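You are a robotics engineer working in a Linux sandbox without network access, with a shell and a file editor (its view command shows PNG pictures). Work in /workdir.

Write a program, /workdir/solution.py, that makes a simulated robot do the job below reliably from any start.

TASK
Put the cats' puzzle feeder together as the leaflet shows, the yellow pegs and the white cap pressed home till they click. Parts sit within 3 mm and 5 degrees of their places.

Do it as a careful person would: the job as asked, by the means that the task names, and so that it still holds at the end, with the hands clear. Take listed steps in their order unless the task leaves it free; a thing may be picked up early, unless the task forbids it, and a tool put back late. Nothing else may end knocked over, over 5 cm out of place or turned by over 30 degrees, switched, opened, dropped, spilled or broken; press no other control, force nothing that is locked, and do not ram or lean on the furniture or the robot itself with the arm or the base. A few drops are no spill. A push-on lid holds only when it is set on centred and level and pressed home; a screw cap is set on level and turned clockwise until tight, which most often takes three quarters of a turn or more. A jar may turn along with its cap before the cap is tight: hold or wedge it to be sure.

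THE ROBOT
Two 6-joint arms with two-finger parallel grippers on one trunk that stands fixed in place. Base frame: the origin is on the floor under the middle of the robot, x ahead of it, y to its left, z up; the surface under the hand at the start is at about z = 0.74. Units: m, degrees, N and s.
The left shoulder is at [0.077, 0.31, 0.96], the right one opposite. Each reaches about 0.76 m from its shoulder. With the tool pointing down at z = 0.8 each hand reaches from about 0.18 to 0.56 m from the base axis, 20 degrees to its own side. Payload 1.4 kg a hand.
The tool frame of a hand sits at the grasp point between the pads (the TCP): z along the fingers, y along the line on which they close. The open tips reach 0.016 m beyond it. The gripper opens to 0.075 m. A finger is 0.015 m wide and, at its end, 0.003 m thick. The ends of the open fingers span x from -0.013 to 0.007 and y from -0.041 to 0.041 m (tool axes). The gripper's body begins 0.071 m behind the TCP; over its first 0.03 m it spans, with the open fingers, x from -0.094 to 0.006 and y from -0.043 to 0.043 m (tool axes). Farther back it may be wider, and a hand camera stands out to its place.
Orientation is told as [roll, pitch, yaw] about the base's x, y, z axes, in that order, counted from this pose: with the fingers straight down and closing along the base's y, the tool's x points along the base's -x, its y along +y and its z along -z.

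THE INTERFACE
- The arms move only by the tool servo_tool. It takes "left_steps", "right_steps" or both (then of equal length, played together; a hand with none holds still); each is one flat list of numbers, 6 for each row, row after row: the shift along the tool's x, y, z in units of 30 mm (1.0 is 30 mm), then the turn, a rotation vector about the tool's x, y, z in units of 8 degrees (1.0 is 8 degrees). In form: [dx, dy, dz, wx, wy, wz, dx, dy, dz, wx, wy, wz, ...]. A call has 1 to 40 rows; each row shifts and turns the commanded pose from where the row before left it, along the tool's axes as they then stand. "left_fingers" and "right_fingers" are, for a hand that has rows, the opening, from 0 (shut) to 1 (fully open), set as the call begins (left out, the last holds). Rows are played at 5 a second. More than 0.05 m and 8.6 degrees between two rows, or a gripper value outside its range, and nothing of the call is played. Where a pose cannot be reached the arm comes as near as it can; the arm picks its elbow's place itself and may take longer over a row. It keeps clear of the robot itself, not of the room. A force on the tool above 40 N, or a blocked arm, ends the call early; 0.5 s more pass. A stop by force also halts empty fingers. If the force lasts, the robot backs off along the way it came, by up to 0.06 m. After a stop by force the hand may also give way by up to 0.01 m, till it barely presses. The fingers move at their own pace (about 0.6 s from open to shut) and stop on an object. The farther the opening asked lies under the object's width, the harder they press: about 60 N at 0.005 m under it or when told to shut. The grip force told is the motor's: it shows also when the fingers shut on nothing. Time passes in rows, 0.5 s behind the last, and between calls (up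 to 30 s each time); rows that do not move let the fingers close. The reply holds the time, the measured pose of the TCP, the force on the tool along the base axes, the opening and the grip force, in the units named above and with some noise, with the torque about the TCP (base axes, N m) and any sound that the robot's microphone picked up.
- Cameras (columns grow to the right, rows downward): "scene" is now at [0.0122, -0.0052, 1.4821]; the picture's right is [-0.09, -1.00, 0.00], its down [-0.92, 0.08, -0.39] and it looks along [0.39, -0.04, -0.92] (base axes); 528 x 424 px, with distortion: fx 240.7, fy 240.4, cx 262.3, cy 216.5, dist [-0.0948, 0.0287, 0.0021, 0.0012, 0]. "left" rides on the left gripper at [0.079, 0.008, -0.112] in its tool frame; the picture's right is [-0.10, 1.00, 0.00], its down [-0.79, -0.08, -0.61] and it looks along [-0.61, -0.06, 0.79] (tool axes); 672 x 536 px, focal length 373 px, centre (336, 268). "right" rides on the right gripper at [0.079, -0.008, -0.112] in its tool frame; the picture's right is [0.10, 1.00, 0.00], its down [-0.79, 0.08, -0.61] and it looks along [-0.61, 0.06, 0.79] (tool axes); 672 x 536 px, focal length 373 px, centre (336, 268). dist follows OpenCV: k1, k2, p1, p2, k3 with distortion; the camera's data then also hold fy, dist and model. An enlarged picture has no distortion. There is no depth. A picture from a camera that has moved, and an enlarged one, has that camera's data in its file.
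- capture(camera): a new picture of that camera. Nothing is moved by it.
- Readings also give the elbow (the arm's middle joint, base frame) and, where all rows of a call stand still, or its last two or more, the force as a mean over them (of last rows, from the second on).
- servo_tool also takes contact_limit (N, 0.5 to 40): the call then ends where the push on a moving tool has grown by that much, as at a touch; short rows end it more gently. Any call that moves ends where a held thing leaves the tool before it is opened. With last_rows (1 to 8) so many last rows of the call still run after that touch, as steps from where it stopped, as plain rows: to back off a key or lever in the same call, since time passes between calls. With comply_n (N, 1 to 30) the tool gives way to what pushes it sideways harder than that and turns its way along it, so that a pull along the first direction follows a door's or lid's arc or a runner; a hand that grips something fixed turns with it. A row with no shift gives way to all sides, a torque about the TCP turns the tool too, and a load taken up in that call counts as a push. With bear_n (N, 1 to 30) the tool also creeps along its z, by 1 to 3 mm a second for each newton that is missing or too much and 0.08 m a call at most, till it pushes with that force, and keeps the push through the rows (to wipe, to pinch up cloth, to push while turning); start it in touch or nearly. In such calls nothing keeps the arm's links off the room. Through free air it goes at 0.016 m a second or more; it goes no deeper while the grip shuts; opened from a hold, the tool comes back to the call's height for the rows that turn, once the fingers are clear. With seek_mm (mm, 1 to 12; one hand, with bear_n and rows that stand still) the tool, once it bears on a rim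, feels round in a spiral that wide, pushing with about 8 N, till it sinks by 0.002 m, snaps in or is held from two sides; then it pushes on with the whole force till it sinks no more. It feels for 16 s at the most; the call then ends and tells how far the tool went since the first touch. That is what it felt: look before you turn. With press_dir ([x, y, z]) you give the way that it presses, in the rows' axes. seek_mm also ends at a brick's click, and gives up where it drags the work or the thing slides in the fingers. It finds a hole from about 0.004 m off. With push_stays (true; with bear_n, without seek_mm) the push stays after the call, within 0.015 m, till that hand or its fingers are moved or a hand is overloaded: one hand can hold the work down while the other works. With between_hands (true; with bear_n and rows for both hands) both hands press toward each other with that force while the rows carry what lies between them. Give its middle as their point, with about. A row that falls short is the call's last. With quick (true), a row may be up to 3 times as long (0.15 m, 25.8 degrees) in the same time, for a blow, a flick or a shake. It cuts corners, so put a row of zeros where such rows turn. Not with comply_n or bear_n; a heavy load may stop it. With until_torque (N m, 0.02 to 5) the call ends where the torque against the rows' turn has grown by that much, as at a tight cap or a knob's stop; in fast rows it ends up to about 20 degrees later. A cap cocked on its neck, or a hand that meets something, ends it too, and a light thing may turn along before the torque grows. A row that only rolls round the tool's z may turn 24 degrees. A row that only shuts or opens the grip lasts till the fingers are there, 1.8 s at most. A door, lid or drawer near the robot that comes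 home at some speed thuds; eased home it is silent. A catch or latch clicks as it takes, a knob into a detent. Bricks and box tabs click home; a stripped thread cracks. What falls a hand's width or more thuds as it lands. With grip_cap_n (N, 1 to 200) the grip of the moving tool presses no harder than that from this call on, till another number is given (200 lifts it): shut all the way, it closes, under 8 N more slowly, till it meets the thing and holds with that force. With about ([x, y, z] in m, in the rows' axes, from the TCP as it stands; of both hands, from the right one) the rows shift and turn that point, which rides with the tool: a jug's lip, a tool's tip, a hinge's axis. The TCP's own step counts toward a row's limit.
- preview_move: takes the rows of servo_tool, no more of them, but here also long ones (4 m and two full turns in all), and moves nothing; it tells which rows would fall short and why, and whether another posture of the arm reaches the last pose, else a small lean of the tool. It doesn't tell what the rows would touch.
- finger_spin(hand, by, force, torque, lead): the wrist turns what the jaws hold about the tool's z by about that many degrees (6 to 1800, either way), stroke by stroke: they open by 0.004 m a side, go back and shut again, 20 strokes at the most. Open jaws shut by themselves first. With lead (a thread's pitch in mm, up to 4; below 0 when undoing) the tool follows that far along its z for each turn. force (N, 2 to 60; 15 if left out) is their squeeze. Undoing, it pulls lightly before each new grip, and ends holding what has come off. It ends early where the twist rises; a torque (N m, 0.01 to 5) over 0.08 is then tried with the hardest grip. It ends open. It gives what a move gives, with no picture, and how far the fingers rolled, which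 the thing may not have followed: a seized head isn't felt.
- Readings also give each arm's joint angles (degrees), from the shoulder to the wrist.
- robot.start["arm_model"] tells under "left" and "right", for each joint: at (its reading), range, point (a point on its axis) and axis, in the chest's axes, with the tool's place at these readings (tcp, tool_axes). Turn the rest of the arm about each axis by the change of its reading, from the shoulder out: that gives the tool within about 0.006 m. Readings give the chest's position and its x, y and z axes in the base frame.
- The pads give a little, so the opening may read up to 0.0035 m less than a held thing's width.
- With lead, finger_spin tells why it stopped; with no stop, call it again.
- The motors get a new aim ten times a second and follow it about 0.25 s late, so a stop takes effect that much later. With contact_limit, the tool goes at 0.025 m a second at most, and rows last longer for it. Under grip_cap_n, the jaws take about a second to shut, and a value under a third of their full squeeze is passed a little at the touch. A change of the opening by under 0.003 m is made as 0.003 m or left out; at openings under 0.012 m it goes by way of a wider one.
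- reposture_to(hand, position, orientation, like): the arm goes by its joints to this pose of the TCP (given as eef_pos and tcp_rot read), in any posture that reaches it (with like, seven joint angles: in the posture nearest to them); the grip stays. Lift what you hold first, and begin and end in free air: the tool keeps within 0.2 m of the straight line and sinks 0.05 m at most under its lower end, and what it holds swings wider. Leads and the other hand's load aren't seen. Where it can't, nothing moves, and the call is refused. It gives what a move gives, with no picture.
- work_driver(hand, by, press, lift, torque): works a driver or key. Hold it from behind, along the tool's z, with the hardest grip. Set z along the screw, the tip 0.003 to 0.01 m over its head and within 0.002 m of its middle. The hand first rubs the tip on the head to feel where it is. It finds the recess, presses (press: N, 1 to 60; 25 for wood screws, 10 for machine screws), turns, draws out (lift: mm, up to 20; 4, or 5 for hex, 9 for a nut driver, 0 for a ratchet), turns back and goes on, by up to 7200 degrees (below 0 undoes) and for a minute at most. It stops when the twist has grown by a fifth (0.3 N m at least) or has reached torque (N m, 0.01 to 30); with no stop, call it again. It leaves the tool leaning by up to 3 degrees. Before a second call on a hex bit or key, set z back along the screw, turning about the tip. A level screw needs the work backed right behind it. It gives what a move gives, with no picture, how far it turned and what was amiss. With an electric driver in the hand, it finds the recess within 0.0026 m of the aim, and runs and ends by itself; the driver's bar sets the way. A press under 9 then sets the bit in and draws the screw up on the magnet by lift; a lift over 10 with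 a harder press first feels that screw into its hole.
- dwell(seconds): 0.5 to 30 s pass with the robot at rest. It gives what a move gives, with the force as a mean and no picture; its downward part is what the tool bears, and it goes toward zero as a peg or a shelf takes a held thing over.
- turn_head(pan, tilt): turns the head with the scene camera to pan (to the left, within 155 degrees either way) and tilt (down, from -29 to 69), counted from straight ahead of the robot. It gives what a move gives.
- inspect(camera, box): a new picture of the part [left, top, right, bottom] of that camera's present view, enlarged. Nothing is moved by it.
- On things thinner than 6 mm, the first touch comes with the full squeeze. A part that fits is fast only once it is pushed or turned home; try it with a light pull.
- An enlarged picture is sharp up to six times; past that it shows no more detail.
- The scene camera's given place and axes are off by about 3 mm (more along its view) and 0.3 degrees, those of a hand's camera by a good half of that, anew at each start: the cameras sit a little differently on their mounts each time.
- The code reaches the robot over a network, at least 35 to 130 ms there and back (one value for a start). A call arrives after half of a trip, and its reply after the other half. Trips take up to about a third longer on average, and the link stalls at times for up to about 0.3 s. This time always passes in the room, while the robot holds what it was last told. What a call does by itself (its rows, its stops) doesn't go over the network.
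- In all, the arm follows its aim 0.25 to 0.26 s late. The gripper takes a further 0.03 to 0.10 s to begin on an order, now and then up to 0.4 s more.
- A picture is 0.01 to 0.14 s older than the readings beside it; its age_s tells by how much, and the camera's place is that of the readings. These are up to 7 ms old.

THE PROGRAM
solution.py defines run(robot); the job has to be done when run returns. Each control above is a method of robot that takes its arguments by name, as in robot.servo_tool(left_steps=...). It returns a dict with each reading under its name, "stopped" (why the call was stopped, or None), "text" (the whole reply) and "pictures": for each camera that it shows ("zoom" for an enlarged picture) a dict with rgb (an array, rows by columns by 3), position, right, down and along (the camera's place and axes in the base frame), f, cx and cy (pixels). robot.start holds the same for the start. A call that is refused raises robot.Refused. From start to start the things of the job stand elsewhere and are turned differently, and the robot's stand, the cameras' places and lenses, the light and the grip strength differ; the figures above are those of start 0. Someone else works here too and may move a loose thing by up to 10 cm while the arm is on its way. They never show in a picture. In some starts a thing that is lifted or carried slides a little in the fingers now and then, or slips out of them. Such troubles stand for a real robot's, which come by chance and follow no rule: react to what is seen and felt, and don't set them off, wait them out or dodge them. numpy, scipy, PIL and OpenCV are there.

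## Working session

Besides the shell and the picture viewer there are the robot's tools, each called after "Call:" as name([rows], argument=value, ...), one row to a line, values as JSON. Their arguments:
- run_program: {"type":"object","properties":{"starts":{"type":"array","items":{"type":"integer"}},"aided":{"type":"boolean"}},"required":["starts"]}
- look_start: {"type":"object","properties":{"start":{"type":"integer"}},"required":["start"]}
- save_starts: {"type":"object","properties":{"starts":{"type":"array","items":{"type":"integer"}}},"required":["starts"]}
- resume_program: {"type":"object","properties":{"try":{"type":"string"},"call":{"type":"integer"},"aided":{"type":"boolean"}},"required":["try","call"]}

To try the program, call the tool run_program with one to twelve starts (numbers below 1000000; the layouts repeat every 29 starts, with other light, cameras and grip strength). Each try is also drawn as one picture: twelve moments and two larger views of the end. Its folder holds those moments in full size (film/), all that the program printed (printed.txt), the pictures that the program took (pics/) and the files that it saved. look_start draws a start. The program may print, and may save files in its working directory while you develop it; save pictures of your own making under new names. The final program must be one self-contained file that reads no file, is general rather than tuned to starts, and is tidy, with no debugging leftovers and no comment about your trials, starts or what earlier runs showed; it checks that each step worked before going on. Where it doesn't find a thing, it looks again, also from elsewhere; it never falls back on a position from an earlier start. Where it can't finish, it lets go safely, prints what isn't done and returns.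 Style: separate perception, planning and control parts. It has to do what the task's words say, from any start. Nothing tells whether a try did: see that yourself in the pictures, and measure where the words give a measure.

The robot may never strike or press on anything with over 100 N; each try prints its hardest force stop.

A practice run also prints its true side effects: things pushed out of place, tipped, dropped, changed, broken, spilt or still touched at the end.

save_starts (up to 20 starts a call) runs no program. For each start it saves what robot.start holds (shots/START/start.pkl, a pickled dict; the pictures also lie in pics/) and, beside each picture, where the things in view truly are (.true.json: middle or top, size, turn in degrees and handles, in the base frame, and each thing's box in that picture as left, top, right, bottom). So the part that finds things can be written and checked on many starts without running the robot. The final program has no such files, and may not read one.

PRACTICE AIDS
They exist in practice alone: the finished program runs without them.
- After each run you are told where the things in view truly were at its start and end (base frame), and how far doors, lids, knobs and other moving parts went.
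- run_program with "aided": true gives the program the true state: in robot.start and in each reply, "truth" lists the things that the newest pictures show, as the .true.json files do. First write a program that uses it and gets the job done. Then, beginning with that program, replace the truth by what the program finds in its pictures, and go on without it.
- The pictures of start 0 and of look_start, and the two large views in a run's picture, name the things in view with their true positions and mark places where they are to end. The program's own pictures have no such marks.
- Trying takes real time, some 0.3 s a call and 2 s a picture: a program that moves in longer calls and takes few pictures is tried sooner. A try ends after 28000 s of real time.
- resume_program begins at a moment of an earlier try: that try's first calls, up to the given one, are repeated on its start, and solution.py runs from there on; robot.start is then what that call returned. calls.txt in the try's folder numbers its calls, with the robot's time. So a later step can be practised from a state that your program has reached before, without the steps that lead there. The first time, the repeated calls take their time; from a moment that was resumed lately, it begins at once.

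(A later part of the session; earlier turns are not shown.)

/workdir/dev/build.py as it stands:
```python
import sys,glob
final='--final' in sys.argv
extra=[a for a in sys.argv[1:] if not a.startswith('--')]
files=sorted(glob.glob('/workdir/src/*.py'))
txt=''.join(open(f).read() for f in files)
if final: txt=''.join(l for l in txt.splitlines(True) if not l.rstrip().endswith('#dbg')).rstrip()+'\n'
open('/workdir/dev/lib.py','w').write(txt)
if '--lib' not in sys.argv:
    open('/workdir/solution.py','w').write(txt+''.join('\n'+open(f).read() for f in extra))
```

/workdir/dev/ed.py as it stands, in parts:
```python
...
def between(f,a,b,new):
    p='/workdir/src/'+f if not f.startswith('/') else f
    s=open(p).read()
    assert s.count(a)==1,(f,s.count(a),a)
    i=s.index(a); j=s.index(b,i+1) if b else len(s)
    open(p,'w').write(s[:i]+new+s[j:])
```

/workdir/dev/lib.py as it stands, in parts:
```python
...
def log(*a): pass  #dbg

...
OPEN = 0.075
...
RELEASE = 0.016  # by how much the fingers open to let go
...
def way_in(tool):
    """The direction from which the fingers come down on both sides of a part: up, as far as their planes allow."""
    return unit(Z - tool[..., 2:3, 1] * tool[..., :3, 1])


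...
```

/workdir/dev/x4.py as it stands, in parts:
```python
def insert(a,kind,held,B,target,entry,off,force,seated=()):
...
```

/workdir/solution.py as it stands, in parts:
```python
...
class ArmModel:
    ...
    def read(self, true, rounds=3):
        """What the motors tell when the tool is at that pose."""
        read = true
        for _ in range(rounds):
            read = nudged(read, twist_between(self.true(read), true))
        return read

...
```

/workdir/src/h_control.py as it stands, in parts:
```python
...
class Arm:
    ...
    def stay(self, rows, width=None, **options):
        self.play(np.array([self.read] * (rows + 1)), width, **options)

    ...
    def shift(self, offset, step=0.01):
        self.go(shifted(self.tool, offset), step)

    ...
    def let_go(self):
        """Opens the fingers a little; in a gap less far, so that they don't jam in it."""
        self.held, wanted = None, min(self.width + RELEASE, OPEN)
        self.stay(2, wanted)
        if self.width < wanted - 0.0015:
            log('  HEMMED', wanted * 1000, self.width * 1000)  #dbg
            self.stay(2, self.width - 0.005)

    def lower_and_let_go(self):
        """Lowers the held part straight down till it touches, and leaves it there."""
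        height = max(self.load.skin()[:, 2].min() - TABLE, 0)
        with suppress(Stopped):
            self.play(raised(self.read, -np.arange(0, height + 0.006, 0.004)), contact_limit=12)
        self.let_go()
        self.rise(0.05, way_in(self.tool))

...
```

```bash
cd /workdir && sed -n 1,330p src/h_control.py
```

```text
# ======================================================================================================================
# Control: the head and the arms
# ======================================================================================================================

class Setback(Exception):
    """A step didn't work."""


class Stopped(Setback):
    """The robot ended a move early."""


class Head:
    """The scene camera."""
    TILT = 57
    FIELD = box_corners((0.19, -0.66, TABLE), (SHELVES, 0.66, TABLE + 0.06))

    def __init__(self, robot):
        self.robot, self.pan, self.tiles, self.correction = robot, None, [], np.eye(4)

    def turn_to(self, pan):
        """Turns the head, and lays out the tiles that cover the table in its picture."""
        self.robot.turn_head(pan=pan, tilt=self.TILT)
        picture = self.robot.capture(camera="scene")["pictures"]["scene"]
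        lens = np.array([[picture["f"], 0, picture["cx"]], [0, picture.get("fy", picture["f"]), picture["cy"]], Z])
        pixels = cv2.projectPoints(apply(inverse(camera_pose(picture)), self.FIELD), np.zeros(3), np.zeros(3), lens,
                                   np.array(picture.get("dist", np.zeros(5))))[0][:, 0]
        size = np.array(picture["rgb"].shape[1::-1])
        low, high = np.maximum(pixels.min(0), 2), np.minimum(pixels.max(0), size - 2)
        step = (high - low) / (4, 2)
        self.tiles = [np.int32([*(low + step * cell - 2), *(low + step * cell + step + 2)]).tolist()
                      for cell in itertools.product(range(4), range(2))]
        self.pan = pan

    def overview(self, pan=0):
        if pan != self.pan:
            self.turn_to(pan)
        picture = stitch([self.robot.inspect(camera="scene", box=box)["pictures"]["zoom"] for box in self.tiles])
        camera = camera_pose(picture) @ self.correction
        gains = white_balance(View.of(picture, camera))
        return without_glare(View.of(picture, camera, gains), gains[0])


class Arm:
    """One arm. It is moved by the true poses of its tool, and looks through its hand's camera."""

    def __init__(self, robot, side):
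        self.robot, self.side, self.model = robot, side, ArmModel(side)
        self.take_in(robot.start)
        picture = robot.start["pictures"][side]
        self.given_mount = self.mount = inverse(self.read) @ camera_pose(picture)
        self.lens, self.gains = View.of(picture, self.mount), np.ones(3)
        self.held = None  # the part in the fingers, in the tool's frame
        self.clicked = False  # whether a click was heard since the last grip

    def take_in(self, reply):
        roll, pitch, yaw = reply[self.side + "_tcp_rot"]
        self.read = pose(rot(Z, yaw) @ rot(Y, pitch) @ rot(X, roll) @ DOWN, reply[self.side + "_eef_pos"])
        self.width = reply[self.side + "_grip_width"]

    def listen(self, reply):
        self.clicked |= "snap" in reply["text"]
        return reply

    @property
    def tool(self):
        return self.model.true(self.read)

    @property
    def eye(self):
        return (self.tool @ self.mount)[:3, 3]

    @property
    def load(self):
        """The held part, in the base frame."""
        return self.held.within(self.tool)

    def play(self, poses, width=None, **options):
        """Moves the tool by the steps between read poses."""
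        steps = inverse(poses[:-1]) @ poses[1:]
        rows = np.c_[steps[:, :3, 3] / 0.03, np.degrees(rotvec_of(steps[:, :3, :3])) / 8]
        if width is not None:
            options[self.side + "_fingers"] = float(np.clip(width / OPEN, 0, 1))
        for first in range(0, len(rows), 40):
            options[self.side + "_steps"] = rows[first:first + 40].ravel().tolist()
            reply = self.listen(self.robot.servo_tool(**options))
            self.take_in(reply)
            if self.held and self.width < 0.0015:
                lost, self.held = self.held, None
                raise Setback(f"the {lost.kind.name} slipped out")
            if reply["stopped"]:
                raise Stopped(f"the {self.side} arm was stopped: {reply['stopped']}")

    def stay(self, rows, width=None, **options):
        self.play(np.array([self.read] * (rows + 1)), width, **options)

    def go(self, goal, step=0.02, width=None):
        """Moves in a straight line; slowly, and with a pause at the end, where the arm is nearly stretched."""
        read = self.model.read(goal)
        if elbow_angle(self.side, read) < LEAST_ELBOW:
            raise Setback(f"the {self.side} arm doesn't reach that far")
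        if elbow_angle(self.side, read) > STEADY_ELBOW:
            return self.play(blend(self.read, read, step), width)
        return self.play(np.concatenate([blend(self.read, read, min(step, 0.006)), [read] * 5]), width)

    def shift(self, offset, step=0.01):
        self.go(shifted(self.tool, offset), step)

    def rise(self, height, direction=Z):
        """Draws back by that much, and inward as far as the reach asks for. After a push, it takes several goes."""
        inward = -unit(from_shoulder(self.side, self.tool[:3, 3]))
        goals = shifted(self.tool, height * direction + np.outer(np.arange(0, 0.05, 0.002), inward))
        goal = goals[np.argmax(elbow_angle(self.side, self.model.read(goals)) > LEAST_ELBOW + 4)]
        for _ in range(3):
            if (goal - self.tool)[:3, 3] @ direction > 0.01:
                self.go(goal, 0.012)

    def close_in(self, offset):
        """A step down that makes up for most of a small error aside; all of it would overshoot."""
        self.shift(offset * (0.7, 0.7, 1), 0.007)

    def reach(self, goal, way):
        """The last of the way to a grip. The joints' friction holds the tool back, so it aims a little farther."""
        self.shift((goal - self.tool)[:3, 3] + 0.002 * way, 0.005)
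        if (goal - self.tool)[:3, 3] @ way > 0.0005:
            self.shift((goal - self.tool)[:3, 3] + 0.001 * way, 0.005)

    def swing(self, goal, width=None):
        way = joint_way(self.side, self.read, self.model.read(goal))
        pause = 8 * int(elbow_angle(self.side, way[-1]) < STEADY_ELBOW)
        self.play(np.concatenate([way, way[-1:].repeat(pause, 0)]), width)

    def travel(self, goal, relief, width=None):
        """Goes up as far as needed, across, and down to the goal."""
        points = hand_points(max(self.width, width or 0))[::2]
        if self.held:
            points = np.vstack([points, self.held.skin()[::5]])
        first, last = clear_stations(self.model, np.array([self.tool, goal]), relief, points)
        if gap(self.tool, first)[0] > 0.004:
            self.go(first, 0.03)
        self.swing(last, width)
        if gap(last, goal)[0] > 0.004:
            self.go(goal, 0.03)

    @property
    def parking(self):
        """The pose beside the table in which the arm is out of the way and out of the head's view."""
        return self.model.true(forward(np.array([70 * SIDE[self.side], 0, 95, 75, 0, 0]), self.side))

    @property
    def standby(self):
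        """The pose over the arm's end of the table in which the head can see the board."""
        point = np.array([0.3, 0.43 * SIDE[self.side], 0.93])
        return pose(facing(self.side, point, 5, 0), point)

    def grip(self, width):
        """Shuts the fingers on something of about that width; a thin wall that is curved holds them farther apart."""
        self.clicked = False
        self.stay(3, 0.0, grip_cap_n=200)
        if not max(width - 0.0045, 0.0015) < self.width < max(width + 0.004, 0.012):
            raise Setback(f"the {self.side} fingers shut to {self.width:.4f} m instead of {width:.4f} m")

    def let_go(self):
        """Opens the fingers a little; in a gap less far, so that they don't jam in it."""
        self.held, wanted = None, min(self.width + RELEASE, OPEN)
        self.stay(2, wanted)
        if self.width < wanted - 0.0015:
            log('  HEMMED', wanted * 1000, self.width * 1000)  #dbg
            self.stay(2, self.width - 0.005)

    def lower_and_let_go(self):
        """Lowers the held part straight down till it touches, and leaves it there."""
        height = max(self.load.skin()[:, 2].min() - TABLE, 0)
        with suppress(Stopped):
            self.play(raised(self.read, -np.arange(0, height + 0.006, 0.004)), contact_limit=12)
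        self.let_go()
        self.rise(0.05, way_in(self.tool))

    def press(self, force, rows):
        """Bears straight down. The push builds up over some seconds, and stays."""
        self.stay(rows, bear_n=force, press_dir=(-self.tool[2, :3]).tolist())

    def ease(self):
        """Ends a push: a stop at a touch brings the soft arm's aim back to where the tool is."""
        with suppress(Stopped):
            self.play(raised(self.read, -0.0036 * np.arange(7)), contact_limit=0.5)

    def press_till_click(self, force, shoves=0):
        """Pushes straight down, step by step up to a force. Shoves after that are harder, but also push outward."""
        aims = pushing_aim(self.read, self.side, np.linspace(0, force, 13))
        before = self.tool  #dbg
        with suppress(Stopped):
            for first, last in ((0, 7), (7, 10), (10, 12)):
                if not self.clicked:
                    self.play(aims[first:last + 1])
                    log('  ff', force * last / 12, self.clicked, _tw(before, self.tool), _FORCE[self.side])  #dbg
            for _ in range(shoves):
                if not self.clicked:
                    self.play(raised(self.read, -0.006 * np.arange(3)))
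                    log('  shove', self.clicked, _tw(before, self.tool), _FORCE[self.side])  #dbg
        self.ease()
        log('  after', self.clicked, _tw(before, self.tool), _FORCE[self.side], 'r', reach_to(self.side, self.tool[:3, 3]))  #dbg

    def picture(self, point, radius):
        """A picture of the hand's camera, enlarged round a point if one is given."""
        if point is None:
            return self.listen(self.robot.capture(camera=self.side))["pictures"][self.side]
        point = apply(inverse(self.tool), point)
        half = np.clip(radius * self.lens.scale(point), 50, 260) * np.array([1.25, 1])
        middle = np.clip(self.lens.project(point), half, self.lens.size - half)
        box = np.int32([*(middle - half), *(middle + half)]).tolist()
        return self.listen(self.robot.inspect(camera=self.side, box=box))["pictures"]["zoom"]

    def look(self, point=None, radius=0.0):
        """A view, taken once the arm has come to rest, and the pixels in it that the hand hides."""
        for _ in range(4):
            before, picture = self.read, self.picture(point, radius)
            self.read = camera_pose(picture) @ inverse(self.given_mount)
            if gap(before, self.read)[0] > 0.005: log('  moving', _tw(before, self.read), 'age', picture.get('age_s'))  #dbg
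            if gap(before, self.read)[0] < 0.001:
                break
        view = View.of(picture, self.tool @ self.mount, self.gains)
        return view, hand_mask(view, self.tool, self.width + 0.0015 * bool(self.held))

    def calibrate_camera(self):
        """Finds the camera's colour cast and its true place on the hand, by looking at the fingers over the table."""
        for y in (0.27, 0.33, 0.21):
            self.swing(pose(rot(Z, 20 * SIDE[self.side]) @ rot(Y, -5) @ DOWN, (0.22, y * SIDE[self.side], 0.93)), OPEN)
            self.gains = np.ones(3)
            view, _ = self.look()
            self.gains = white_balance(view)
            offset = find_fingers(replace(view, rgb=view.rgb * np.float32(self.gains), camera=self.mount), self.width)
            if offset is not None:
                self.mount = shifted(self.mount, -offset)
                return

    def find_board(self, scene, board, slack):
        """Looks at the board near where it is expected, and learns from it how far off the arm is.

        slack scales how far the board itself may be from there. Returns the board's pose.
        """
        view, hidden = self.look()
        parts = [p for p in scene.loose if view.local(p.position)[2] > 0.05] + ([self.load] if self.held else [])
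        hidden |= view.cover([piece for part in parts for piece in part.pieces()], 5)
        tool, origin = self.tool, board[:3, 3]
        astray = spread_of((0.002 * slack, 0.002 * slack, 0.0004), (0.1, 0.1, 0.5 * slack))
        spread = self.model.spread(self.read, origin) + astray
        seen, remaining, share = spot_board(view, board, scene.seated, hidden, spread)
        surprise = twist_between(board, seen)
        if share < 0.3:
            raise Setback(f"the {self.side} hand doesn't see the board where it was")
        if surprise @ np.linalg.solve(spread, surprise) < 40:
            self.model.learn(self.read, board, seen, spread, remaining)
        return self.tool @ inverse(tool) @ seen

    def find_part(self, part, spread, loose):
        """Looks for a part near where it is expected."""
        view, hidden = self.look(part.position, part.kind.radius + 0.03)
        hidden |= view.cover(self.load.pieces() if self.held else [], 6)
        seen = spot_part(view, part, hidden, spread, loose)
        if seen.score < 0.5:
            raise Setback(f"the {self.side} hand doesn't see the {part.kind.name} where it was")
        return seen

    def learn_from(self, part, seen):
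        """Learns how far off the arm is from a part that the head and the hand both saw clearly. Returns it as seen."""
        tool, expected, found = self.tool, pose(position=part.position), pose(position=seen.position)
        spread = self.model.spread(self.read, part.position) + spread_of(0.003, 45)
        surprise = twist_between(expected, found)
        clear = seen.score > 0.87 and turn_apart(part.kind, seen.pose, part.pose) < 8
        log('  learn', clear, surprise[:3], 'sigma', np.sqrt(np.diag(spread))[:3], 'chi', surprise @ np.linalg.solve(spread, surprise))  #dbg
        if clear and surprise @ np.linalg.solve(spread, surprise) < 20:
            self.model.learn(self.read, expected, found, spread, 0 * spread)
        return seen.within(self.tool @ inverse(tool))

    def check_part(self, part, spread, cover=()):
        """Measures a part that has just been seen or placed; cover is what else hides it."""
        view, hidden = self.look(part.position, part.kind.radius + 0.012)
        return polish(view, part, hidden | view.cover(cover, 12), spread, (0.005, 0.003, 0.002, 0.001, 0.0006))

    def check_held(self, slack):
        """Measures how the held part sits in the fingers."""
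        view, hidden = self.look(self.load.position, self.held.kind.radius + 0.012)
        self.held = spot_held(view, self.tool, self.held, hidden, slack)


# ======================================================================================================================
# Control: the steps of the job
# ======================================================================================================================

LOOKING_HEIGHT = 0.045  # from how far above its grip a hand first looks at a thing


def grasp(arm, pick, scene):
    """Grips a loose part. If it lies otherwise than planned for, returns it as it is seen and leaves it."""
    part = pick.part
    arm.travel(raised(pick.tool, LOOKING_HEIGHT), Relief.of(scene), pick.opening)
    seen = arm.learn_from(part, arm.find_part(part, spread_of((0.008, 0.008, 0.003), 6), loose=True))
    moved = np.linalg.norm(seen.position - part.position) > 0.024
    if moved or turn_apart(part.kind, seen.pose, part.pose) > 14:
        return scene.corrected(part, seen, moved)
    ground, motion = Relief(scene.supports(), []), motion_onto(part, seen)
    goal = motion @ ground.landed(pick.tool, pick.opening)
    up, aside = way_in(goal), -pick.scoop * goal[:3, 1]
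    # Where a finger stands on the ground, the hand has to follow it down as it closes.
    grounded = ground.room(pick.tool, paired(TIP_POINTS, pick.opening)) < 0.003 * abs(goal[2, 1])
    arm.go(shifted(goal, 0.024 * up + aside))
    closer = arm.check_part(seen, spread_of((0.003, 0.003, 0.002), 2))
    if closer.score < 0.35:
        raise Setback(f"the {part.kind.name} has moved")
    goal = shifted(goal, closer.position - seen.position)
    if lower_finger(part, goal).any():  # landing aslant, it would skid into the part and set it rolling
        for height in (0.012, 0.006):
            arm.close_in(goal[:3, 3] + 0.003 * up + (height - 0.003) * Z - arm.tool[:3, 3])
            log('  near', (arm.tool - goal)[:3, 3])  #dbg
        arm.press(5, 6)
        log('  down', (arm.tool - goal)[:3, 3])  #dbg
        arm.stay(3, 0.0, grip_cap_n=6)
        log('  slow', arm.width * 1000, (arm.tool - goal)[:3, 3])  #dbg
    else:
        arm.close_in(goal[:3, 3] + 0.010 * up + aside - arm.tool[:3, 3])
        arm.reach(goal, -up)
        if (arm.tool - goal)[:3, 3] @ up > 0.007:
            raise Setback(f"the fingers have landed on something beside the {part.kind.name}")
        if grounded:
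            arm.press(5, 4)
    arm.grip(pick.grip.width)
    arm.held = gripped(closer, arm.tool, pick.grip)
    if grounded:
        arm.ease()
```

```bash
cd /workdir && sed -n 330,760p src/h_control.py
```

```text
        arm.ease()
    return None


def put_down(arm, move, relief):
    arm.travel(raised(move.tool, 0.03), relief)
    arm.go(raised(move.tool, 0.002), 0.01)
    arm.press(2, 3)
    arm.ease()
    arm.let_go()
    arm.rise(0.05, way_in(arm.tool))


def take_over(taker, giver, grip):
    """Grips the part that the other hand offers."""
    offered = giver.load
    taker.go(backed(offered.pose @ grip.tool, 0.05))
    seen = taker.find_part(offered, spread_of(0.007, 3), loose=False)
    goal = motion_onto(offered, seen) @ offered.pose @ grip.tool
    taker.go(backed(goal, 0.024))
    fingers = [apply(motion_onto(offered, seen) @ giver.tool, piece) for piece in hand_pieces(giver.width)]
    closer = taker.check_part(seen, spread_of(0.003, 2), fingers)
    goal = shifted(goal, closer.position - seen.position)
    taker.go(backed(goal, 0.008), 0.008)
    taker.reach(goal, goal[:3, 2])
    opening, held = taker.width, gripped(closer, taker.tool, grip)
    try:
        taker.grip(grip.width)
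    except Setback:  # a little too far in, the fingers shut on those of the other hand
        taker.stay(2, opening)
        taker.go(backed(taker.tool, 0.006), 0.005)
        taker.grip(grip.width)
    taker.held = held


def hand_over(giver, taker, move, relief):
    """Passes the held part on. Each hand comes in from its own side, and the one that ends empty leaves."""
    taking = move.taking
    waiting = backed(move.tool @ taking.tool, 0.045)
    giver.travel(shifted(move.tool, 0.07 * SIDE[giver.side] * Y), relief)
    taker.travel(shifted(waiting, 0.06 * SIDE[taker.side] * Y), relief, taking.opening)
    giver.go(move.tool)
    giver.check_held(1)
    try:
        take_over(taker, giver, taking.grip)
    finally:
        empty = giver if taker.held else taker
        empty.let_go()
        empty.go(backed(empty.tool, 0.05), 0.015)
        empty.shift(0.08 * SIDE[empty.side] * Y, 0.03)
        empty.travel(empty.parking, relief)
    taker.check_held(1.5)


class Insertion:
    """Brings a held part to its seat: it lands it, sees whether it is over its opening, and only then presses."""
    ATTEMPTS = 8

    def __init__(self, arm, planner, seat):
        self.arm, self.planner, self.scene, self.seat, self.kind = arm, planner, planner.scene, seat, seat.kind
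        self.board, self.least_depth = self.scene.board, min(self.kind.depth - 0.0035, 0.014)
        self.bias = np.zeros(3)  # makes up for how the arm lands
        self.probe = np.zeros(3)  # where the opening isn't found as measured, it is felt for round about
        self.probes = itertools.cycle([self.probe, self.probe, *ring(0.002, 0, 5)])

    @property
    def goal(self):
        return self.seat.within(shifted(self.board, self.probe))

    @property
    def depth(self):
        """How far the part's foot is in."""
        return self.goal.entry[2] - self.arm.load.foot[2]

    def measure_part(self, slack):
        if self.seat.sunk > 0:
            self.arm.held.sunk = min(self.depth, self.seat.sunk)
        self.arm.check_held(slack)

    def measure(self, slack):
        self.measure_part(slack)
        if self.kind is CAP:  # the spinner tells best where the axle is
            expected = next(seat for seat in SEATS if seat.kind is SPINNER).within(self.board)
            seen = self.arm.find_part(expected, spread_of(0.005, (0.7, 0.7, 8)), loose=True)
            self.board = shifted(self.board, seen.position - expected.position)
        else:
            self.board = self.arm.find_board(self.scene, self.board, slack)
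        if gap(self.board, self.scene.board)[0] > 0.02:
            raise Setback("the board has moved")

    def hover(self):
        """Brings the part high over its seat. Tells whether it still sits in the fingers as it did."""
        arm, before = self.arm, self.arm.held
        move = self.planner.seating(arm.side, arm.held, arm.width)
        if not move:
            raise Setback(f"the {self.kind.name} can't be seated as it is held")
        arm.travel(raised(move.tool, self.kind.depth + 0.048), self.planner.relief)
        self.measure(1)
        return turn_apart(self.kind, before.pose, arm.held.pose) < 10

    def land(self):
        """Lines the part up, and comes down in one steady descent till it touches or is in."""
        arm = self.arm
        for _ in range(3):
            seated = motion_onto(arm.load, self.goal) @ arm.tool
            arm.go(shifted(seated, (self.kind.depth + 0.017) * Z + self.bias), 0.015)
            self.measure(0.5)
            if turn_apart(self.kind, arm.load.pose, self.goal.pose) < 3.5:
                break
        for height in (0.007, -0.002):
            arm.close_in(self.goal.entry + self.bias + height * Z - arm.load.foot)
        arm.press(4, 3 if self.kind.clicks else 5)

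    def slide_home(self):
        """Presses down a part that has a loose fit. If it catches on the rim, it is nudged toward the middle."""
        arm = self.arm
        for _ in range(3):
            arm.press(8, 4 + int(self.kind.depth / 0.003))
            arm.ease()
            self.measure(0.5)
            log('  slid', self.arm.load.foot - self.goal.entry)  #dbg
            if not 0.003 < self.depth < self.least_depth:
                break
            arm.shift(0.0025 * unit((self.goal.entry - arm.load.foot) * (1, 1, 0)) + 0.001 * Z, 0.002)
        return self.depth > self.least_depth

    def press_home(self):
        """Presses the landed part down, and tells whether it went in."""
        arm = self.arm
        if not self.kind.clicks:
            return self.slide_home()
        arm.press_till_click(20)
        for force, shoves in ((26, 4), (16, 7)):
            if not arm.clicked:
                self.measure_part(0.5)
                log('  depth', self.depth * 1000)  #dbg
                if self.depth < self.kind.depth - 0.007:
                    return False
                arm.press_till_click(force, shoves)
        return True

    def settle(self):
        """Presses the landed part home if it stands over its opening; else notes by how much it missed and lifts it."""
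        arm = self.arm
        self.measure(0.5)
        foot, entry = arm.load.foot, self.goal.entry
        miss = landing_miss(foot, entry, arm.eye)
        log('landed', self.kind.name, 'foot-entry', foot - entry, 'miss', miss, 'tilt', angle_between(arm.load.pose[:3, 2], self.board[:3, 2]))  #dbg
        aside = np.linalg.norm([miss[:2], (foot - entry)[:2]], axis=1)
        if (arm.clicked or self.depth > 0.003 or aside.min() < self.kind.capture + 0.0005) and self.press_home():
            return True
        error = [miss[:2], (foot - entry)[:2]][int(self.depth > 0.003 and not self.kind.clicks)]
        self.bias[:2] -= 0.6 * error * min(1, 0.003 / np.linalg.norm(error))
        if self.depth < 0.001:
            self.probe = next(self.probes)
        arm.rise(0.04 + self.depth)
        return False

    def bring_home(self, landed):
        if landed and self.settle():
            return
        for _ in range(self.ATTEMPTS):
            if self.hover():
                self.land()
                if self.settle():
                    return
        raise Setback(f"the {self.kind.name} doesn't go in")

    def check_seated(self):
        with_part = replace(self.scene, seated=self.scene.seated + [self.seat])
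        self.board = self.arm.find_board(with_part, self.board, 1)
        seen = self.arm.check_part(self.goal, spread_of(0.003, 3))
        log('finish', self.kind.name, seen.position - self.goal.position, seen.score)  #dbg
        if seen.score < 0.4 or np.linalg.norm(seen.position - self.goal.position) > 0.005:
            raise Setback(f"the {self.kind.name} doesn't sit right")

    def carry_out(self, landed=False):
        """A part that is to click counts as seated by its click alone; any other by how it is seen to sit."""
        arm = self.arm
        try:
            self.bring_home(landed)
        except Setback:
            if not arm.clicked:
                raise
        if arm.clicked:
            self.scene.seated.append(self.seat)
        arm.let_go()
        arm.rise(0.045)
        if not self.kind.clicks:
            self.check_seated()
            self.scene.seated.append(self.seat)
        elif not arm.clicked:
            raise Setback(f"the {self.kind.name} hasn't clicked")


def drag_board(arm, drag, scene):
    relief = Relief.of(scene)
    arm.travel(raised(drag.tool, 0.055), relief, drag.width + RELEASE)
    board = arm.find_board(scene, scene.board, 1)
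    if gap(board, scene.board)[0] > 0.02:
        raise Setback("the board has moved")
    goal = board @ inverse(scene.board) @ drag.tool
    arm.go(raised(goal, 0.02))
    for height in (0.009, 0):
        arm.close_in((raised(goal, height) - arm.tool)[:3, 3])
    arm.grip(drag.width)
    arm.play(arm.model.read(drag.motions @ arm.tool))
    arm.let_go()
    arm.rise(0.05)
    scene.board = drag.motions[-1] @ scene.board


# ======================================================================================================================
# Control: the job
# ======================================================================================================================

class Job:
    """Looks at the table, does the next thing that is due, and looks again."""
    TRIES = 11  # for each seat
    DRAGS = 6
    PANS = (0, 15, -15)
    LOOKOUTS = [(0.3, 0.55), (0.55, 0.55), (0.68, 0.35), (0.45, 0.3), (0.28, 0.2), (0.4, 0.0), (0.62, 0.05)]

    def __init__(self, robot):
        self.robot, self.head = robot, Head(robot)
        self.arms = {side: Arm(robot, side) for side in SIDE}
        self.models = {side: arm.model for side, arm in self.arms.items()}
        self.scene, self.drags, self.failed_picks = None, 0, []

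    @property
    def seated(self):
        return self.scene.seated if self.scene else []

    def prepare(self):
        """Gets the arms out of the view, and calibrates the cameras and the arms on the board."""
        for arm in self.arms.values():
            arm.calibrate_camera()
            arm.swing(arm.parking)
        for pan in self.PANS:
            view = self.head.overview(pan)
            board = find_board(view, [], view.cover([]))
            if board is not None:
                self.head.correction = level_camera(view, board)
                break
        self.look_round()
        relief = Relief.of(self.scene)
        for arm in self.arms.values():
            for spin, tilt in ((0, 10), (-50, 5), (50, 5), (0, 35)):
                tool = vantage(arm.model, relief, apply(self.scene.board, BOARD_TOP * Z), 0.15, spin, tilt)
                if tool is not None:
                    arm.travel(tool, relief)
                    with suppress(Setback):
                        arm.find_board(self.scene, self.scene.board, 0.2)
            arm.travel(arm.parking, relief)

    def look_round(self):
        """Surveys the table; if the board or the next part isn't found, also with the head turned aside."""
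        scene = None
        for pan in self.PANS:
            scene = survey(self.head.overview(pan), self.seated) or scene
            if scene and (not scene.due() or scene.parts(scene.due()[0].kind)):
                break
        if not scene:
            raise Setback("the board isn't to be seen")
        self.scene = scene

    def search(self, kind):
        """Looks for a part that the head doesn't see with the hands' cameras, from place to place."""
        relief = Relief.of(self.scene)
        for side, arm in self.arms.items():
            for x, y in self.LOOKOUTS:
                tool = vantage(arm.model, relief, np.array([x, y * SIDE[side], TABLE]), 0.17)
                if tool is not None:
                    arm.travel(tool, relief, OPEN)
                    view, hidden = arm.look()
                    self.scene.loose += [p for p in find_loose(view, self.scene, [kind], hidden) if p.score > 0.72]
                    if self.scene.parts(kind):
                        return
            self.park(side)
        raise Setback(f"no {kind.name} is to be seen")

    def advance(self, seat):
        """Draws the board near if that is due; else takes a part to the seat, or to where that is easier from."""
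        if self.drags < self.DRAGS and remoteness(self.scene.board, self.seated) > 0.025:
            drag = plan_drag(self.scene, self.models)
            if drag:
                self.drags += 1
                return drag_board(self.arms[drag.side], drag, self.scene)
        if not self.scene.parts(seat.kind):
            self.search(seat.kind)
        standing = self.scene.standing_in(seat)
        planner, arm = self.fetch(seat, standing)
        self.scene.loose.remove(planner.part)
        if planner.part is standing:
            return Insertion(arm, planner, seat).carry_out(landed=True)
        arm.rise(0.045)
        arm.check_held(1.5)
        move = planner.onward(arm.side, arm.held, arm.width)
        if isinstance(move, Handover) and move:
            giver, arm = arm, self.arms[move.taking.side]
            hand_over(giver, arm, move, planner.relief)
            move = planner.seating(arm.side, arm.held, arm.width)
        if not move:
            raise Setback(f"there is no way on with the {seat.kind.name}")
        if isinstance(move, PutDown):
            return put_down(arm, move, planner.relief)
        return Insertion(arm, planner, seat).carry_out()

    def fetch(self, seat, standing):
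        """Grips the part that stands in the seat, or else the one with the best way there. Returns planner and arm."""
        for _ in range(3):
            if standing:
                planner = Planner(self.scene, standing, seat, self.models)
                pick = planner.pick_to_press()
            else:
                planners = [Planner(self.scene, part, seat, self.models) for part in self.scene.parts(seat.kind)]
                planner, pick = choose_pick(planners, self.failed_picks)
            if not pick:
                raise Setback(f"no {seat.kind.name} can be reached")
            self.park(other_side(pick.side))
            self.failed_picks.append(pick.tool)
            otherwise = grasp(self.arms[pick.side], pick, self.scene)
            self.failed_picks.pop()
            if otherwise is None:
                return planner, self.arms[pick.side]
            planner.part.pose, planner.part.sunk = otherwise.pose, otherwise.sunk
        raise Setback(f"it isn't clear how the {seat.kind.name} lies")

    def park(self, side):
        arm = self.arms[side]
        if gap(arm.tool, arm.parking)[0] > 0.05:
            arm.travel(arm.parking, Relief.of(self.scene))

    def set_aside(self, arm, seat):
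        """Sets the held part down on the table, after a look at where the board is now."""
        arm.rise(0.05)
        arm.travel(arm.standby, Relief.of(self.scene))
        view = self.head.overview(0)
        board = find_board(view, self.seated, view.cover([]))
        if board is not None:
            self.scene.board = board
        arm.check_held(1.5)
        planner = Planner(self.scene, arm.load, seat, self.models)
        move = planner.put_down(arm.side, arm.held, arm.width) or planner.put_down(arm.side, arm.held, arm.width, True)
        if move:
            put_down(arm, move, planner.relief)

    def recover(self, seat):
        """After a setback, gets the hands clear; an empty one first, and the other sets down what it holds."""
        for arm in sorted(self.arms.values(), key=lambda a: a.held is not None):
            for _ in range(3):
                with suppress(Setback, self.robot.Refused):
                    if arm.held:
                        self.set_aside(arm, seat)
                    if not arm.held and gap(arm.tool, arm.parking)[0] > 0.05:
                        arm.let_go()
                        arm.rise(0.04, way_in(arm.tool))
                        self.park(arm.side)
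            if arm.held:
                arm.lower_and_let_go()
                self.park(arm.side)

    def carry_out(self):
        self.prepare()
        tries = Counter()
        while (seat := next_seat(self.scene)) and tries[seat] < self.TRIES:
            tries[seat] += 1
            try:
                self.advance(seat)
                for side in SIDE:
                    self.park(side)
            except (Setback, self.robot.Refused) as trouble:
                print("Setback:", trouble)
                self.recover(seat)
            self.look_round()


def run(robot):
    job = Job(robot)
    try:
        job.carry_out()
    except (Setback, robot.Refused) as trouble:
        print("Stopped:", trouble)
    missing = Counter(seat.kind.name for seat in SEATS if seat not in job.seated)
    print("Not seated: " + ", ".join(f"{count} x {name}" for name, count in missing.items()) if missing else
          "The feeder is put together.")
```

```bash
cd /workdir && d=$(ls -d */058_start3191 2>/dev/null || find . -maxdepth 3 -name "058_start3191"); echo $d; grep -n "HEMMED" -B8 -A8 $d/log.txt | cut -c1-220; cat dev/dbg.py | head -70; grep -h HEMMED */0[45]*_start*/log.txt | head -40
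```

```text
runs/058_start3191
29-75   held cup [0.6 -0.0 -0.8 | 0.0 0.2 0.1] score 0.93
30-76   board [-0.3 0.3 -0.3 | -0.0 0.1 0.1] share 0.86
31-76 landed cup foot-entry [0.3 0.4 -12.8] miss [-16.3 10.0 0.0] tilt 0.26
32-77   press 8 8 False z 40.94
33-78   eased z 42.72
34-80   held cup [0.3 -0.0 -0.3 | 0.0 0.1 0.1] score 0.92
35-81   board [-0.3 -1.3 0.4 | -0.0 -0.0 -0.1] share 0.85
36-81   slid [0.7 0.1 -13.2]
37:82   HEMMED 60.50 45.40
38-83   let go z 41.89
39-86   board [0.5 0.2 0.2 | 0.0 0.0 -0.1] share 0.41
40-87   check cup [-3.2 1.9 2.4] turn 0.52 score 0.16
41-87 finish cup [-3.2 1.9 2.4] 0.16
42-87 SETBACK the cup doesn't sit right
43-88   let go z 79.85
44-98 SURVEY real 172 cpu 24 sim 104 [440.0 36.3] -47.02 seated 0 loose 13 trays 4
45-98 PICK in place -0.06 left

# ---- development only: logging wrappers
_F=open('log.txt','w'); _N=[0]; _T0=time.time(); _CALL=[0]; _SIM=[0]; _FORCE={}
def _fmt(x):
    if isinstance(x,np.ndarray): return '['+' '.join(f'{v*1000:.1f}' for v in x.ravel())+']'
    if isinstance(x,(float,np.floating)): return f'{x:.2f}'
    return str(x)
def log(*a): _F.write(f'{_CALL[0]} '+' '.join(_fmt(x) for x in a)+'\n'); _F.flush()
def _tw(a,b):
    t=twist_between(a,b); return '['+' '.join(f'{v*1000:.1f}' for v in t[:3])+' | '+' '.join(f'{v*57.3:.1f}' for v in t[3:])+']'
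def _save(tag,view,**kw):
    _N[0]+=1; name=f'L{_CALL[0]:04d}_{tag}'
    jpg=cv2.imencode('.jpg',np.uint8(np.clip(view.rgb*170,0,255)),[1,95,cv2.IMWRITE_JPEG_SAMPLING_FACTOR,cv2.IMWRITE_JPEG_SAMPLING_FACTOR_444])[1]
    def pk(v):
        if isinstance(v,Part): return ('part',v.kind.name,v.pose,v.score,v.sunk)
        if isinstance(v,np.ndarray) and v.dtype==bool: return ('mask',cv2.imencode('.png',np.uint8(v))[1])
        return v
    pickle.dump(dict(jpg=jpg,camera=view.camera,f=view.f,centre=view.centre,**{k:pk(v) for k,v in kw.items()}),open(name+'.pkl','wb'))
def _wrap(name,after):
    f=globals()[name]
    def g(*a,**k):
        r=f(*a,**k); after(r,*a,**k); return r
    globals()[name]=g
def _a(r,view,board,seated,hidden,spread):
    _save('board',view,board=board,seated=[SEATS.index(s) for s in seated],hidden=hidden,spread=spread,seen=r[0]); log('  board',_tw(board,r[0]),'share',r[2])
_wrap('spot_board',_a)
def _a(r,view,part,hidden,spread,loose): _save('part',view,part=part,hidden=hidden,spread=spread,seen=r); log('  part',part.kind.name,r.position-part.position,'turn',turn_apart(part.kind,part.pose,r.pose),'score',r.score)
_wrap('spot_part',_a)
def _a(r,view,tool,held,hidden,slack): _save('held',view,tool=tool,held=held,hidden=hidden,slack=slack,seen=r.within(tool)); log('  held',held.kind.name,_tw(held.pose,r.pose),'score',r.score)
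_wrap('spot_held',_a)
def _a(r,view,width): _save('fingers',view,width=width); log('  fingers',r)
_wrap('find_fingers',_a)
def _a(r,view,seated):
    _save('survey',view,seated=[SEATS.index(s) for s in seated],scene=r and (r.board,[(p.kind.name,p.pose) for p in r.loose],r.trays,r.walls,r.table))
    log('SURVEY',f'real {time.time()-_T0:.0f} cpu {time.process_time():.0f} sim {_SIM[0]:.0f}',*(['none'] if r is None else [r.board[:2,3],heading(r.board[:3,0]),'seated',len(r.seated),'loose',len(r.loose),'trays',len(r.trays)]))
_wrap('survey',_a)
def _desc(side,T):
    q,m=solve_arm(T,side); return f"{side} r{reach_to(side,T[:3,3]):.2f} tilt{angle_between(T[:3,2],-Z):.0f} spin{q[5]:.0f} lean{q[4]:.0f} m{m:.0f} el{q[2]:.0f}"
def _a(r,*a):
    p=r[1]
    if p: log('PICK',p.part.kind.name,p.part.position,'t',p.part.tilt,'merit',p.merit,_desc(p.side,p.tool),p.grip.family,f'w{p.grip.width*1000:.0f}+{(p.opening-p.grip.width)*1000:.0f} scoop{p.scoop*1000:.0f}')
_wrap('choose_pick',_a)
def _a(r,*a):
    if r: log('DRAG',_desc(r.side,r.tool),r.width*1000,(r.motions[-1]@a[0].board)[:2,3],heading((r.motions[-1]@a[0].board)[:3,0]))
_wrap('plan_drag',_a)
def _method(cls,name,after):
    f=getattr(cls,name)
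    def g(*a,**k):
        r=f(*a,**k); after(r,*a,**k); return r
    setattr(cls,name,g)
def _a(r,*a):
    if r: log('ONWARD',type(r).__name__,r.merit,_desc(r.side,r.tool),*([_desc(r.taking.side,r.tool@r.taking.tool)] if isinstance(r,Handover) else [r.tool[:3,3]]))
_method(Planner,'onward',_a)
def _check(s,part,spread,cover=()):
    global polish
    old=polish
    def g(view,part,hidden,spread,reaches):
        r=old(view,part,hidden,spread,reaches); _save('check',view,part=part,hidden=hidden,spread=spread,seen=r); log('  check',part.kind.name,r.position-part.position,'turn',turn_apart(part.kind,part.pose,r.pose),'score',r.score); return r
    polish=g
    try: return _oldcheck(s,part,spread,cover)
    finally: polish=old
_oldcheck=Arm.check_part; Arm.check_part=_check
_method(Arm,'go',lambda r,s,goal,*a,**k: log('    go',s.side[0],_tw(goal,s.tool),'w',s.width*1000) if len(a) and a[0]<.0081 or gap(goal,s.tool)[0]>.012 else None)
_method(Arm,'let_go',lambda r,s: log('  let go z',s.tool[2,3]*1000-740))
_method(Arm,'grip',lambda r,s,w: log('  grip',s.width*1000))
_method(Arm,'press',lambda r,s,f,n: log('  press',f,n,s.clicked,'z',s.tool[2,3]*1000-740))
_method(Arm,'ease',lambda r,s: log('  eased z',s.tool[2,3]*1000-740))
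_method(Arm,'reach',lambda r,s,g,w: log('  reached',s.side[0],_tw(g,s.tool),'along',(s.tool-g)[:3,3]@w*1000))
_method(Planner,'pick_to_press',lambda r,s: log('PICK in place',r.merit,r.side))
class _Robot:
609   HEMMED 75.00 72.80
604   HEMMED 75.00 73.00
602   HEMMED 75.00 73.10
644   HEMMED 75.00 73.20
686   HEMMED 75.00 72.90
557   HEMMED 75.00 73.00
82   HEMMED 60.50 45.40
```

```bash
cd /workdir && sed -n 70,110p dev/dbg.py; sed -n '70,90p' runs/058_start3191/calls.txt | cut -c1-260; ls runs/058_start3191 | grep -v pkl | head -20
```

```text
class _Robot:
    def __init__(s,r): s.r=r; s.start=r.start; s.Refused=r.Refused
    def __getattr__(s,n):
        def g(**k):
            r=getattr(s.r,n)(**k); _CALL[0]+=1; _SIM[0]=r.get('time',_SIM[0])
            if n=='servo_tool':
                _FORCE.update({k:str(np.round(r[k+'_force']).astype(int).tolist()) for k in SIDE})
                extra=[l[:160] for l in r['text'].split('\n') if l and not l.startswith(('left_','right_','chest','head','time')) and 'joints allow' not in l and 'as much as was asked' not in l and 'stops so far' not in l]
                if extra or (r['stopped'] and 'contact_limit' not in k): log('    !',extra,r['stopped'])
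            return r
        return g
_method(Setback,'__init__',lambda r,s,*a: 'as much as was asked' in str(a) or log('SETBACK',*a))
_run=run
def run(robot):
    try: _run(_Robot(robot))
    except Exception: traceback.print_exc(file=sys.stdout); log(traceback.format_exc())
    log('END',f'real {time.time()-_T0:.0f} cpu {time.process_time():.0f} sim {_SIM[0]:.0f}')
70 78.8 s capture
71 80.0 s servo_tool
72 81.0 s servo_tool
73 82.5 s servo_tool
74 82.6 s inspect
75 82.7 s inspect
76 82.7 s capture
77 85.0 s servo_tool
78 85.9 s servo_tool
79 86.0 s inspect
80 86.0 s inspect
81 86.2 s capture
82 92.0 s servo_tool
83 93.1 s servo_tool
84 94.5 s servo_tool
85 94.5 s capture
86 94.6 s capture
87 94.9 s inspect
88 96.3 s servo_tool
89 97.7 s servo_tool
90 104.3 s servo_tool
calls.txt
film
film.png
log.txt
pics
printed.txt
solution.py
```

```bash
cd /workdir && grep -n -i "cup\|well" src/c_things.py | head -30; grep -n -i "cup" src/g_planning.py src/f_hands.py | head; python3 dev/lk.py 058_start3191 80 81 86
```

```text
68:CUP = Kind("cup", [lathe((21.5, -18), (23, -16.5), (23, 18))], (180, 22, 0.42), 16e-4, 0.014, 0.002,
79:KINDS = (CUP, LID, TUNNEL, PEG, SPINNER, CAP)
81:# The board's frame lies under its middle, with x along the row of wells.
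83:WELLS = [(-0.09, 0.055), (0.0, 0.055), (0.09, 0.055)]
87:WELL_RADIUS, PEG_HOLE_RADIUS, TUNNEL_HOLE_RADIUS = 0.0237, 0.00475, 0.00395
94:CUP_TRAY = [block((-125, -80, 0), (125, 80, 6))]
147:SEATS = (seats(CUP, WELLS, 0.030) + seats(LID, WELLS, 0.055) + seats(TUNNEL, [np.mean(TUNNEL_HOLES, 0)], 0.043)
src/g_planning.py:210:    CUP: grip_table(grips_at((0, 0, 8), 46, [8], seats=True)),
src/g_planning.py:230:RESTS = {CUP: [(Z, 20, 0), (X, 20, 1)], LID: [(Z, 35, 0)], TUNNEL: [(rot(X, -23) @ Z, 17, 0), (Y, 15, 1)],
src/g_planning.py:506:        covered = self.kind in (CUP, CAP) or (self.kind is PEG and width > 0.04)  # where the other hand would grip
src/g_planning.py:548:SERVERS = {CUP: ("left", 0.54), LID: ("left", 0.54), TUNNEL: ("right", 0.50), PEG: ("left", 0.50),
```

View /workdir/v/m.png

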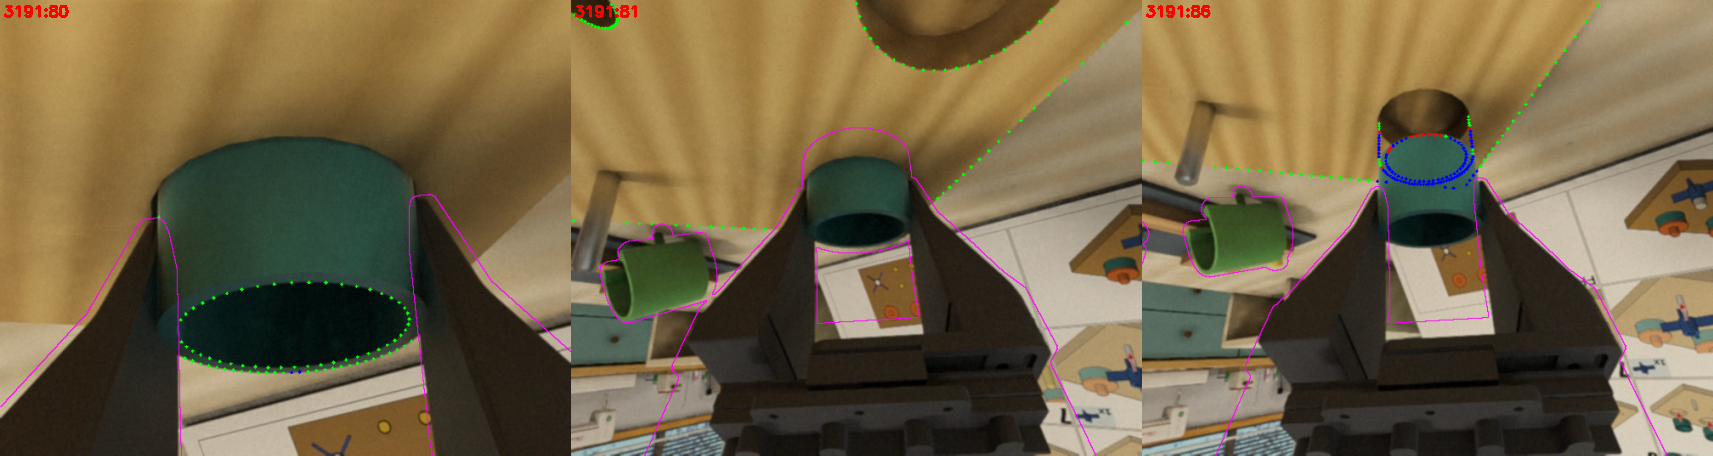

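```bash
cd /workdir && grep -n "def way_in" -A8 src/*.py && python3 - <<'E'
import sys; sys.path.insert(0,'dev')
from ed import *
between('h_control.py','    def let_go(self):','    def lower_and_let_go(self):','''    def let_go(self):
        """Opens the fingers a little. Caught at their tips, they draw back a bit; in a gap, they open less far."""
        free, wanted = self.width + 0.004, min(self.width + RELEASE, OPEN)
        self.held = None
        self.stay(2, wanted)
        if self.width < min(free, wanted - 0.003):
            log('  CAUGHT', wanted * 1000, self.width * 1000)  #dbg
            self.shift(0.007 * way_in(self.tool), 0.003)
            self.stay(2, wanted)
        if self.width < wanted - 0.003:
            log('  HEMMED', wanted * 1000, self.width * 1000)  #dbg
            self.stay(2, np.clip(free, self.width - 0.005, self.width))

''')
E
sed -n 160,182p src/h_control.py; cat dev/ed.py
```

```text
src/g_planning.py:29:def way_in(tool):
src/g_planning.py-30-    """The direction from which the fingers come down on both sides of a part: up, as far as their planes allow."""
src/g_planning.py-31-    return unit(Z - tool[..., 2:3, 1] * tool[..., :3, 1])
src/g_planning.py-32-
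src/g_planning.py-33-
src/g_planning.py-34-class Relief:
src/g_planning.py-35-    """A map of how high the things on the table reach."""
src/g_planning.py-36-    LOW, GRAIN, SHAPE = np.array([-0.2, -0.9]), 0.002, (600, 900)
src/g_planning.py-37-
        if not max(width - 0.0045, 0.0015) < self.width < max(width + 0.004, 0.012):
            raise Setback(f"the {self.side} fingers shut to {self.width:.4f} m instead of {width:.4f} m")

    def let_go(self):
        """Opens the fingers a little. Caught at their tips, they draw back a bit; in a gap, they open less far."""
        free, wanted = self.width + 0.004, min(self.width + RELEASE, OPEN)
        self.held = None
        self.stay(2, wanted)
        if self.width < min(free, wanted - 0.003):
            log('  CAUGHT', wanted * 1000, self.width * 1000)  #dbg
            self.shift(0.007 * way_in(self.tool), 0.003)
            self.stay(2, wanted)
        if self.width < wanted - 0.003:
            log('  HEMMED', wanted * 1000, self.width * 1000)  #dbg
            self.stay(2, np.clip(free, self.width - 0.005, self.width))

    def lower_and_let_go(self):
        """Lowers the held part straight down till it touches, and leaves it there."""
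        height = max(self.load.skin()[:, 2].min() - TABLE, 0)
        with suppress(Stopped):
            self.play(raised(self.read, -np.arange(0, height + 0.006, 0.004)), contact_limit=12)
        self.let_go()
        self.rise(0.05, way_in(self.tool))
import sys
def sub(f,a,b,n=1):
    p='/workdir/src/'+f if not f.startswith('/') else f
    s=open(p).read()
    assert s.count(a)==n,(f,s.count(a),a[:80])
    open(p,'w').write(s.replace(a,b))
def between(f,a,b,new):
    p='/workdir/src/'+f if not f.startswith('/') else f
    s=open(p).read()
    assert s.count(a)==1,(f,s.count(a),a)
    i=s.index(a); j=s.index(b,i+1) if b else len(s)
    open(p,'w').write(s[:i]+new+s[j:])
```

```bash
cd /workdir && grep -n "can't be seated" -B16 -A6 runs/058_start3198/log.txt | cut -c1-200; grep -n "def seating" -A32 src/g_planning.py
```

```text
67-123 ONWARD Seating -0.56 left r0.46 tilt10 spin5 lean1 m25 el72 [457.0 58.9 782.5]
68-126   held cup [0.2 0.0 -0.2 | -0.1 0.2 -0.1] score 0.90
69-127   board [-0.7 0.3 0.2 | 0.1 0.1 -0.1] share 0.94
70-129   held cup [0.2 -0.0 -0.2 | 0.0 0.1 -0.0] score 0.86
71-130   board [0.1 0.2 0.0 | -0.0 0.0 0.0] share 0.93
72-131     go l [1.2 -0.3 1.1 | 0.0 0.0 -0.0] w 44.90
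73-132     go l [-0.6 0.1 -0.8 | 0.1 0.1 -0.1] w 44.90
74-133   press 4 5 False z 51.11
75-135   held cup [0.5 0.0 -0.5 | -0.1 0.5 -0.3] score 0.92
76-136   board [-0.3 -0.4 -0.0 | -0.0 -0.0 -0.0] share 0.92
77-136 landed cup foot-entry [-1.2 0.9 -4.1] miss [-4.0 2.5 0.0] tilt 0.57
78-137   press 8 8 False z 50.74
79-138   eased z 53.23
80-139   held cup [0.0 -0.0 -0.0 | -0.1 0.1 -0.3] score 0.91
81-140   board [0.2 0.3 -0.0 | -0.0 0.0 0.0] share 0.92
82-140   slid [-1.5 1.1 -2.2]
83:141 SETBACK the cup can't be seated as it is held
84-152   held cup [-0.3 0.0 0.3 | -0.0 -0.3 -0.1] score 0.94
85-155   press 2 3 False z 29.87
86-156   eased z 30.25
87-157   let go z 30.34
88-159   let go z 78.76
89-169 SURVEY real 278 cpu 42 sim 186 [420.0 19.3] -45.98 seated 1 loose 12 trays 4
407:    def seating(self, side, held, width):
408-        """How a hand seats the part that it holds (given in the tool's frame)."""
409-        tools = self.seat.pose @ pose(rot(Z, range(0, 360, self.kind.period or 10))) @ inverse(held.pose)
410-        load = 0.9 if self.kind.clicks else 0.4
411-        merits = posture_merit(self.models[side], tools, self.kind.depth + 0.04, load, 0.014)
412-        tools, merits = tools[merits > NO_WAY / 2], merits[merits > NO_WAY / 2]
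413-        merits += self.pressing_merit(side, tools)
414-        tips = np.vstack([paired(TIP_POINTS, width), paired(TIP_POINTS, width + RELEASE)])
415-        merits += room_merit(self.relief.room(tools, tips, 0.002) - 0.002 * self.kind.clicks, 0.003)
416-        merits += room_merit(self.relief.body_room(tools, width + RELEASE), 0.015)
417-        entry = self.seat.entry
418-        sights = entry + np.linspace(0.15, 0.7, 20)[:, None] * (apply(tools, LENS) - entry)[:, None]
419-        merits -= 0.6 * (self.relief.above(sights, 0.004).min(-1, initial=1) < 0)
420-        return best_of(Seating, side, merits - NO_WAY ** 2 * (angle_between(held.pose[:3, 2], -Z) > 42), tools)
421-
422:    def seating_merit(self, side, grip):
423-        if (side, grip.family) not in self.seating_merits:
424-            seating = self.seating(side, Part(self.kind, inverse(grip.tool)), grip.width) if grip.seats else Move()
425-            self.seating_merits[side, grip.family] = seating.merit
426-        return self.seating_merits[side, grip.family]
427-
428:    def seating_grips(self, side):
429-        """The grips with which a hand seats the part well; their merit is that of seating it."""
430-        grips = GRIPS[self.kind][GRIPS[self.kind].seats].copy()
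431-        grips.merit += [self.seating_merit(side, grip) for grip in grips]
432-        return grips[grips.merit > max(grips.merit.max() - 0.25, NO_WAY / 2)]
433-
434-    def handover(self, side, held, width):
435-        """How a hand passes the part that it holds to the other hand."""
436-        taker = other_side(side)
437-        grips = self.seating_grips(taker)
438-        giver = KDTree(np.vstack([hand_points(width), hand_points(width + RELEASE)]))
439-        takings = []
440-        for grip in grips:
441-            tool, points = held.pose @ grip.tool, hand_points(grip.width + RELEASE)
442-            swept = apply(backed(tool, np.array([[0], [0.03]])), points)
443-            space = giver.query(swept, distance_upper_bound=0.012)[0].min()
444-            if space > 0.005 and not touches(self.kind, grip.tool, hand_points(grip.width + 0.009)):
445-                takings.append(Pick(grip.merit - 0.8 * ramp(space, 0.012, 0.005), taker, tool, held, grip,
446-                                    min(grip.width + RELEASE, OPEN)))
447-        tilt, spin, lean = np.mgrid[-15:76:15, -105:106:15, 0:76:15].reshape(3, -1)
448-        offers = np.concatenate([pose(rot(X, -lean * SIDE[side]) @ facing(side, np.array(point), tilt, spin), point)
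449-                                 for point in self.MEETINGS]) @ pose(position=-held.position)
450-        merits = self.meeting_merit(side, offers, width)
451-        offers, merits = offers[merits > NO_WAY / 2], merits[merits > NO_WAY / 2]
452-        best = Handover()
453-        for taking in sorted(takings, key=by_merit, reverse=True)[:24]:
454-            totals = merits + taking.merit - self.handover_cost
455-            hopeful = totals > best.merit
456-            totals[hopeful] += self.meeting_merit(taker, offers[hopeful] @ taking.tool, taking.opening)
457-            if totals.max(initial=NO_WAY) > max(best.merit, NO_WAY / 2):
458-                best = Handover(totals.max(), side, offers[np.argmax(totals)], taking)
459-        return best
460-
```

```bash
cd /workdir && cp -r src src_bak_059 && python3 dev/build.py dev/dbg.py && python3 -c "import ast;ast.parse(open('solution.py').read());print('ok')"
```

```text
ok
```

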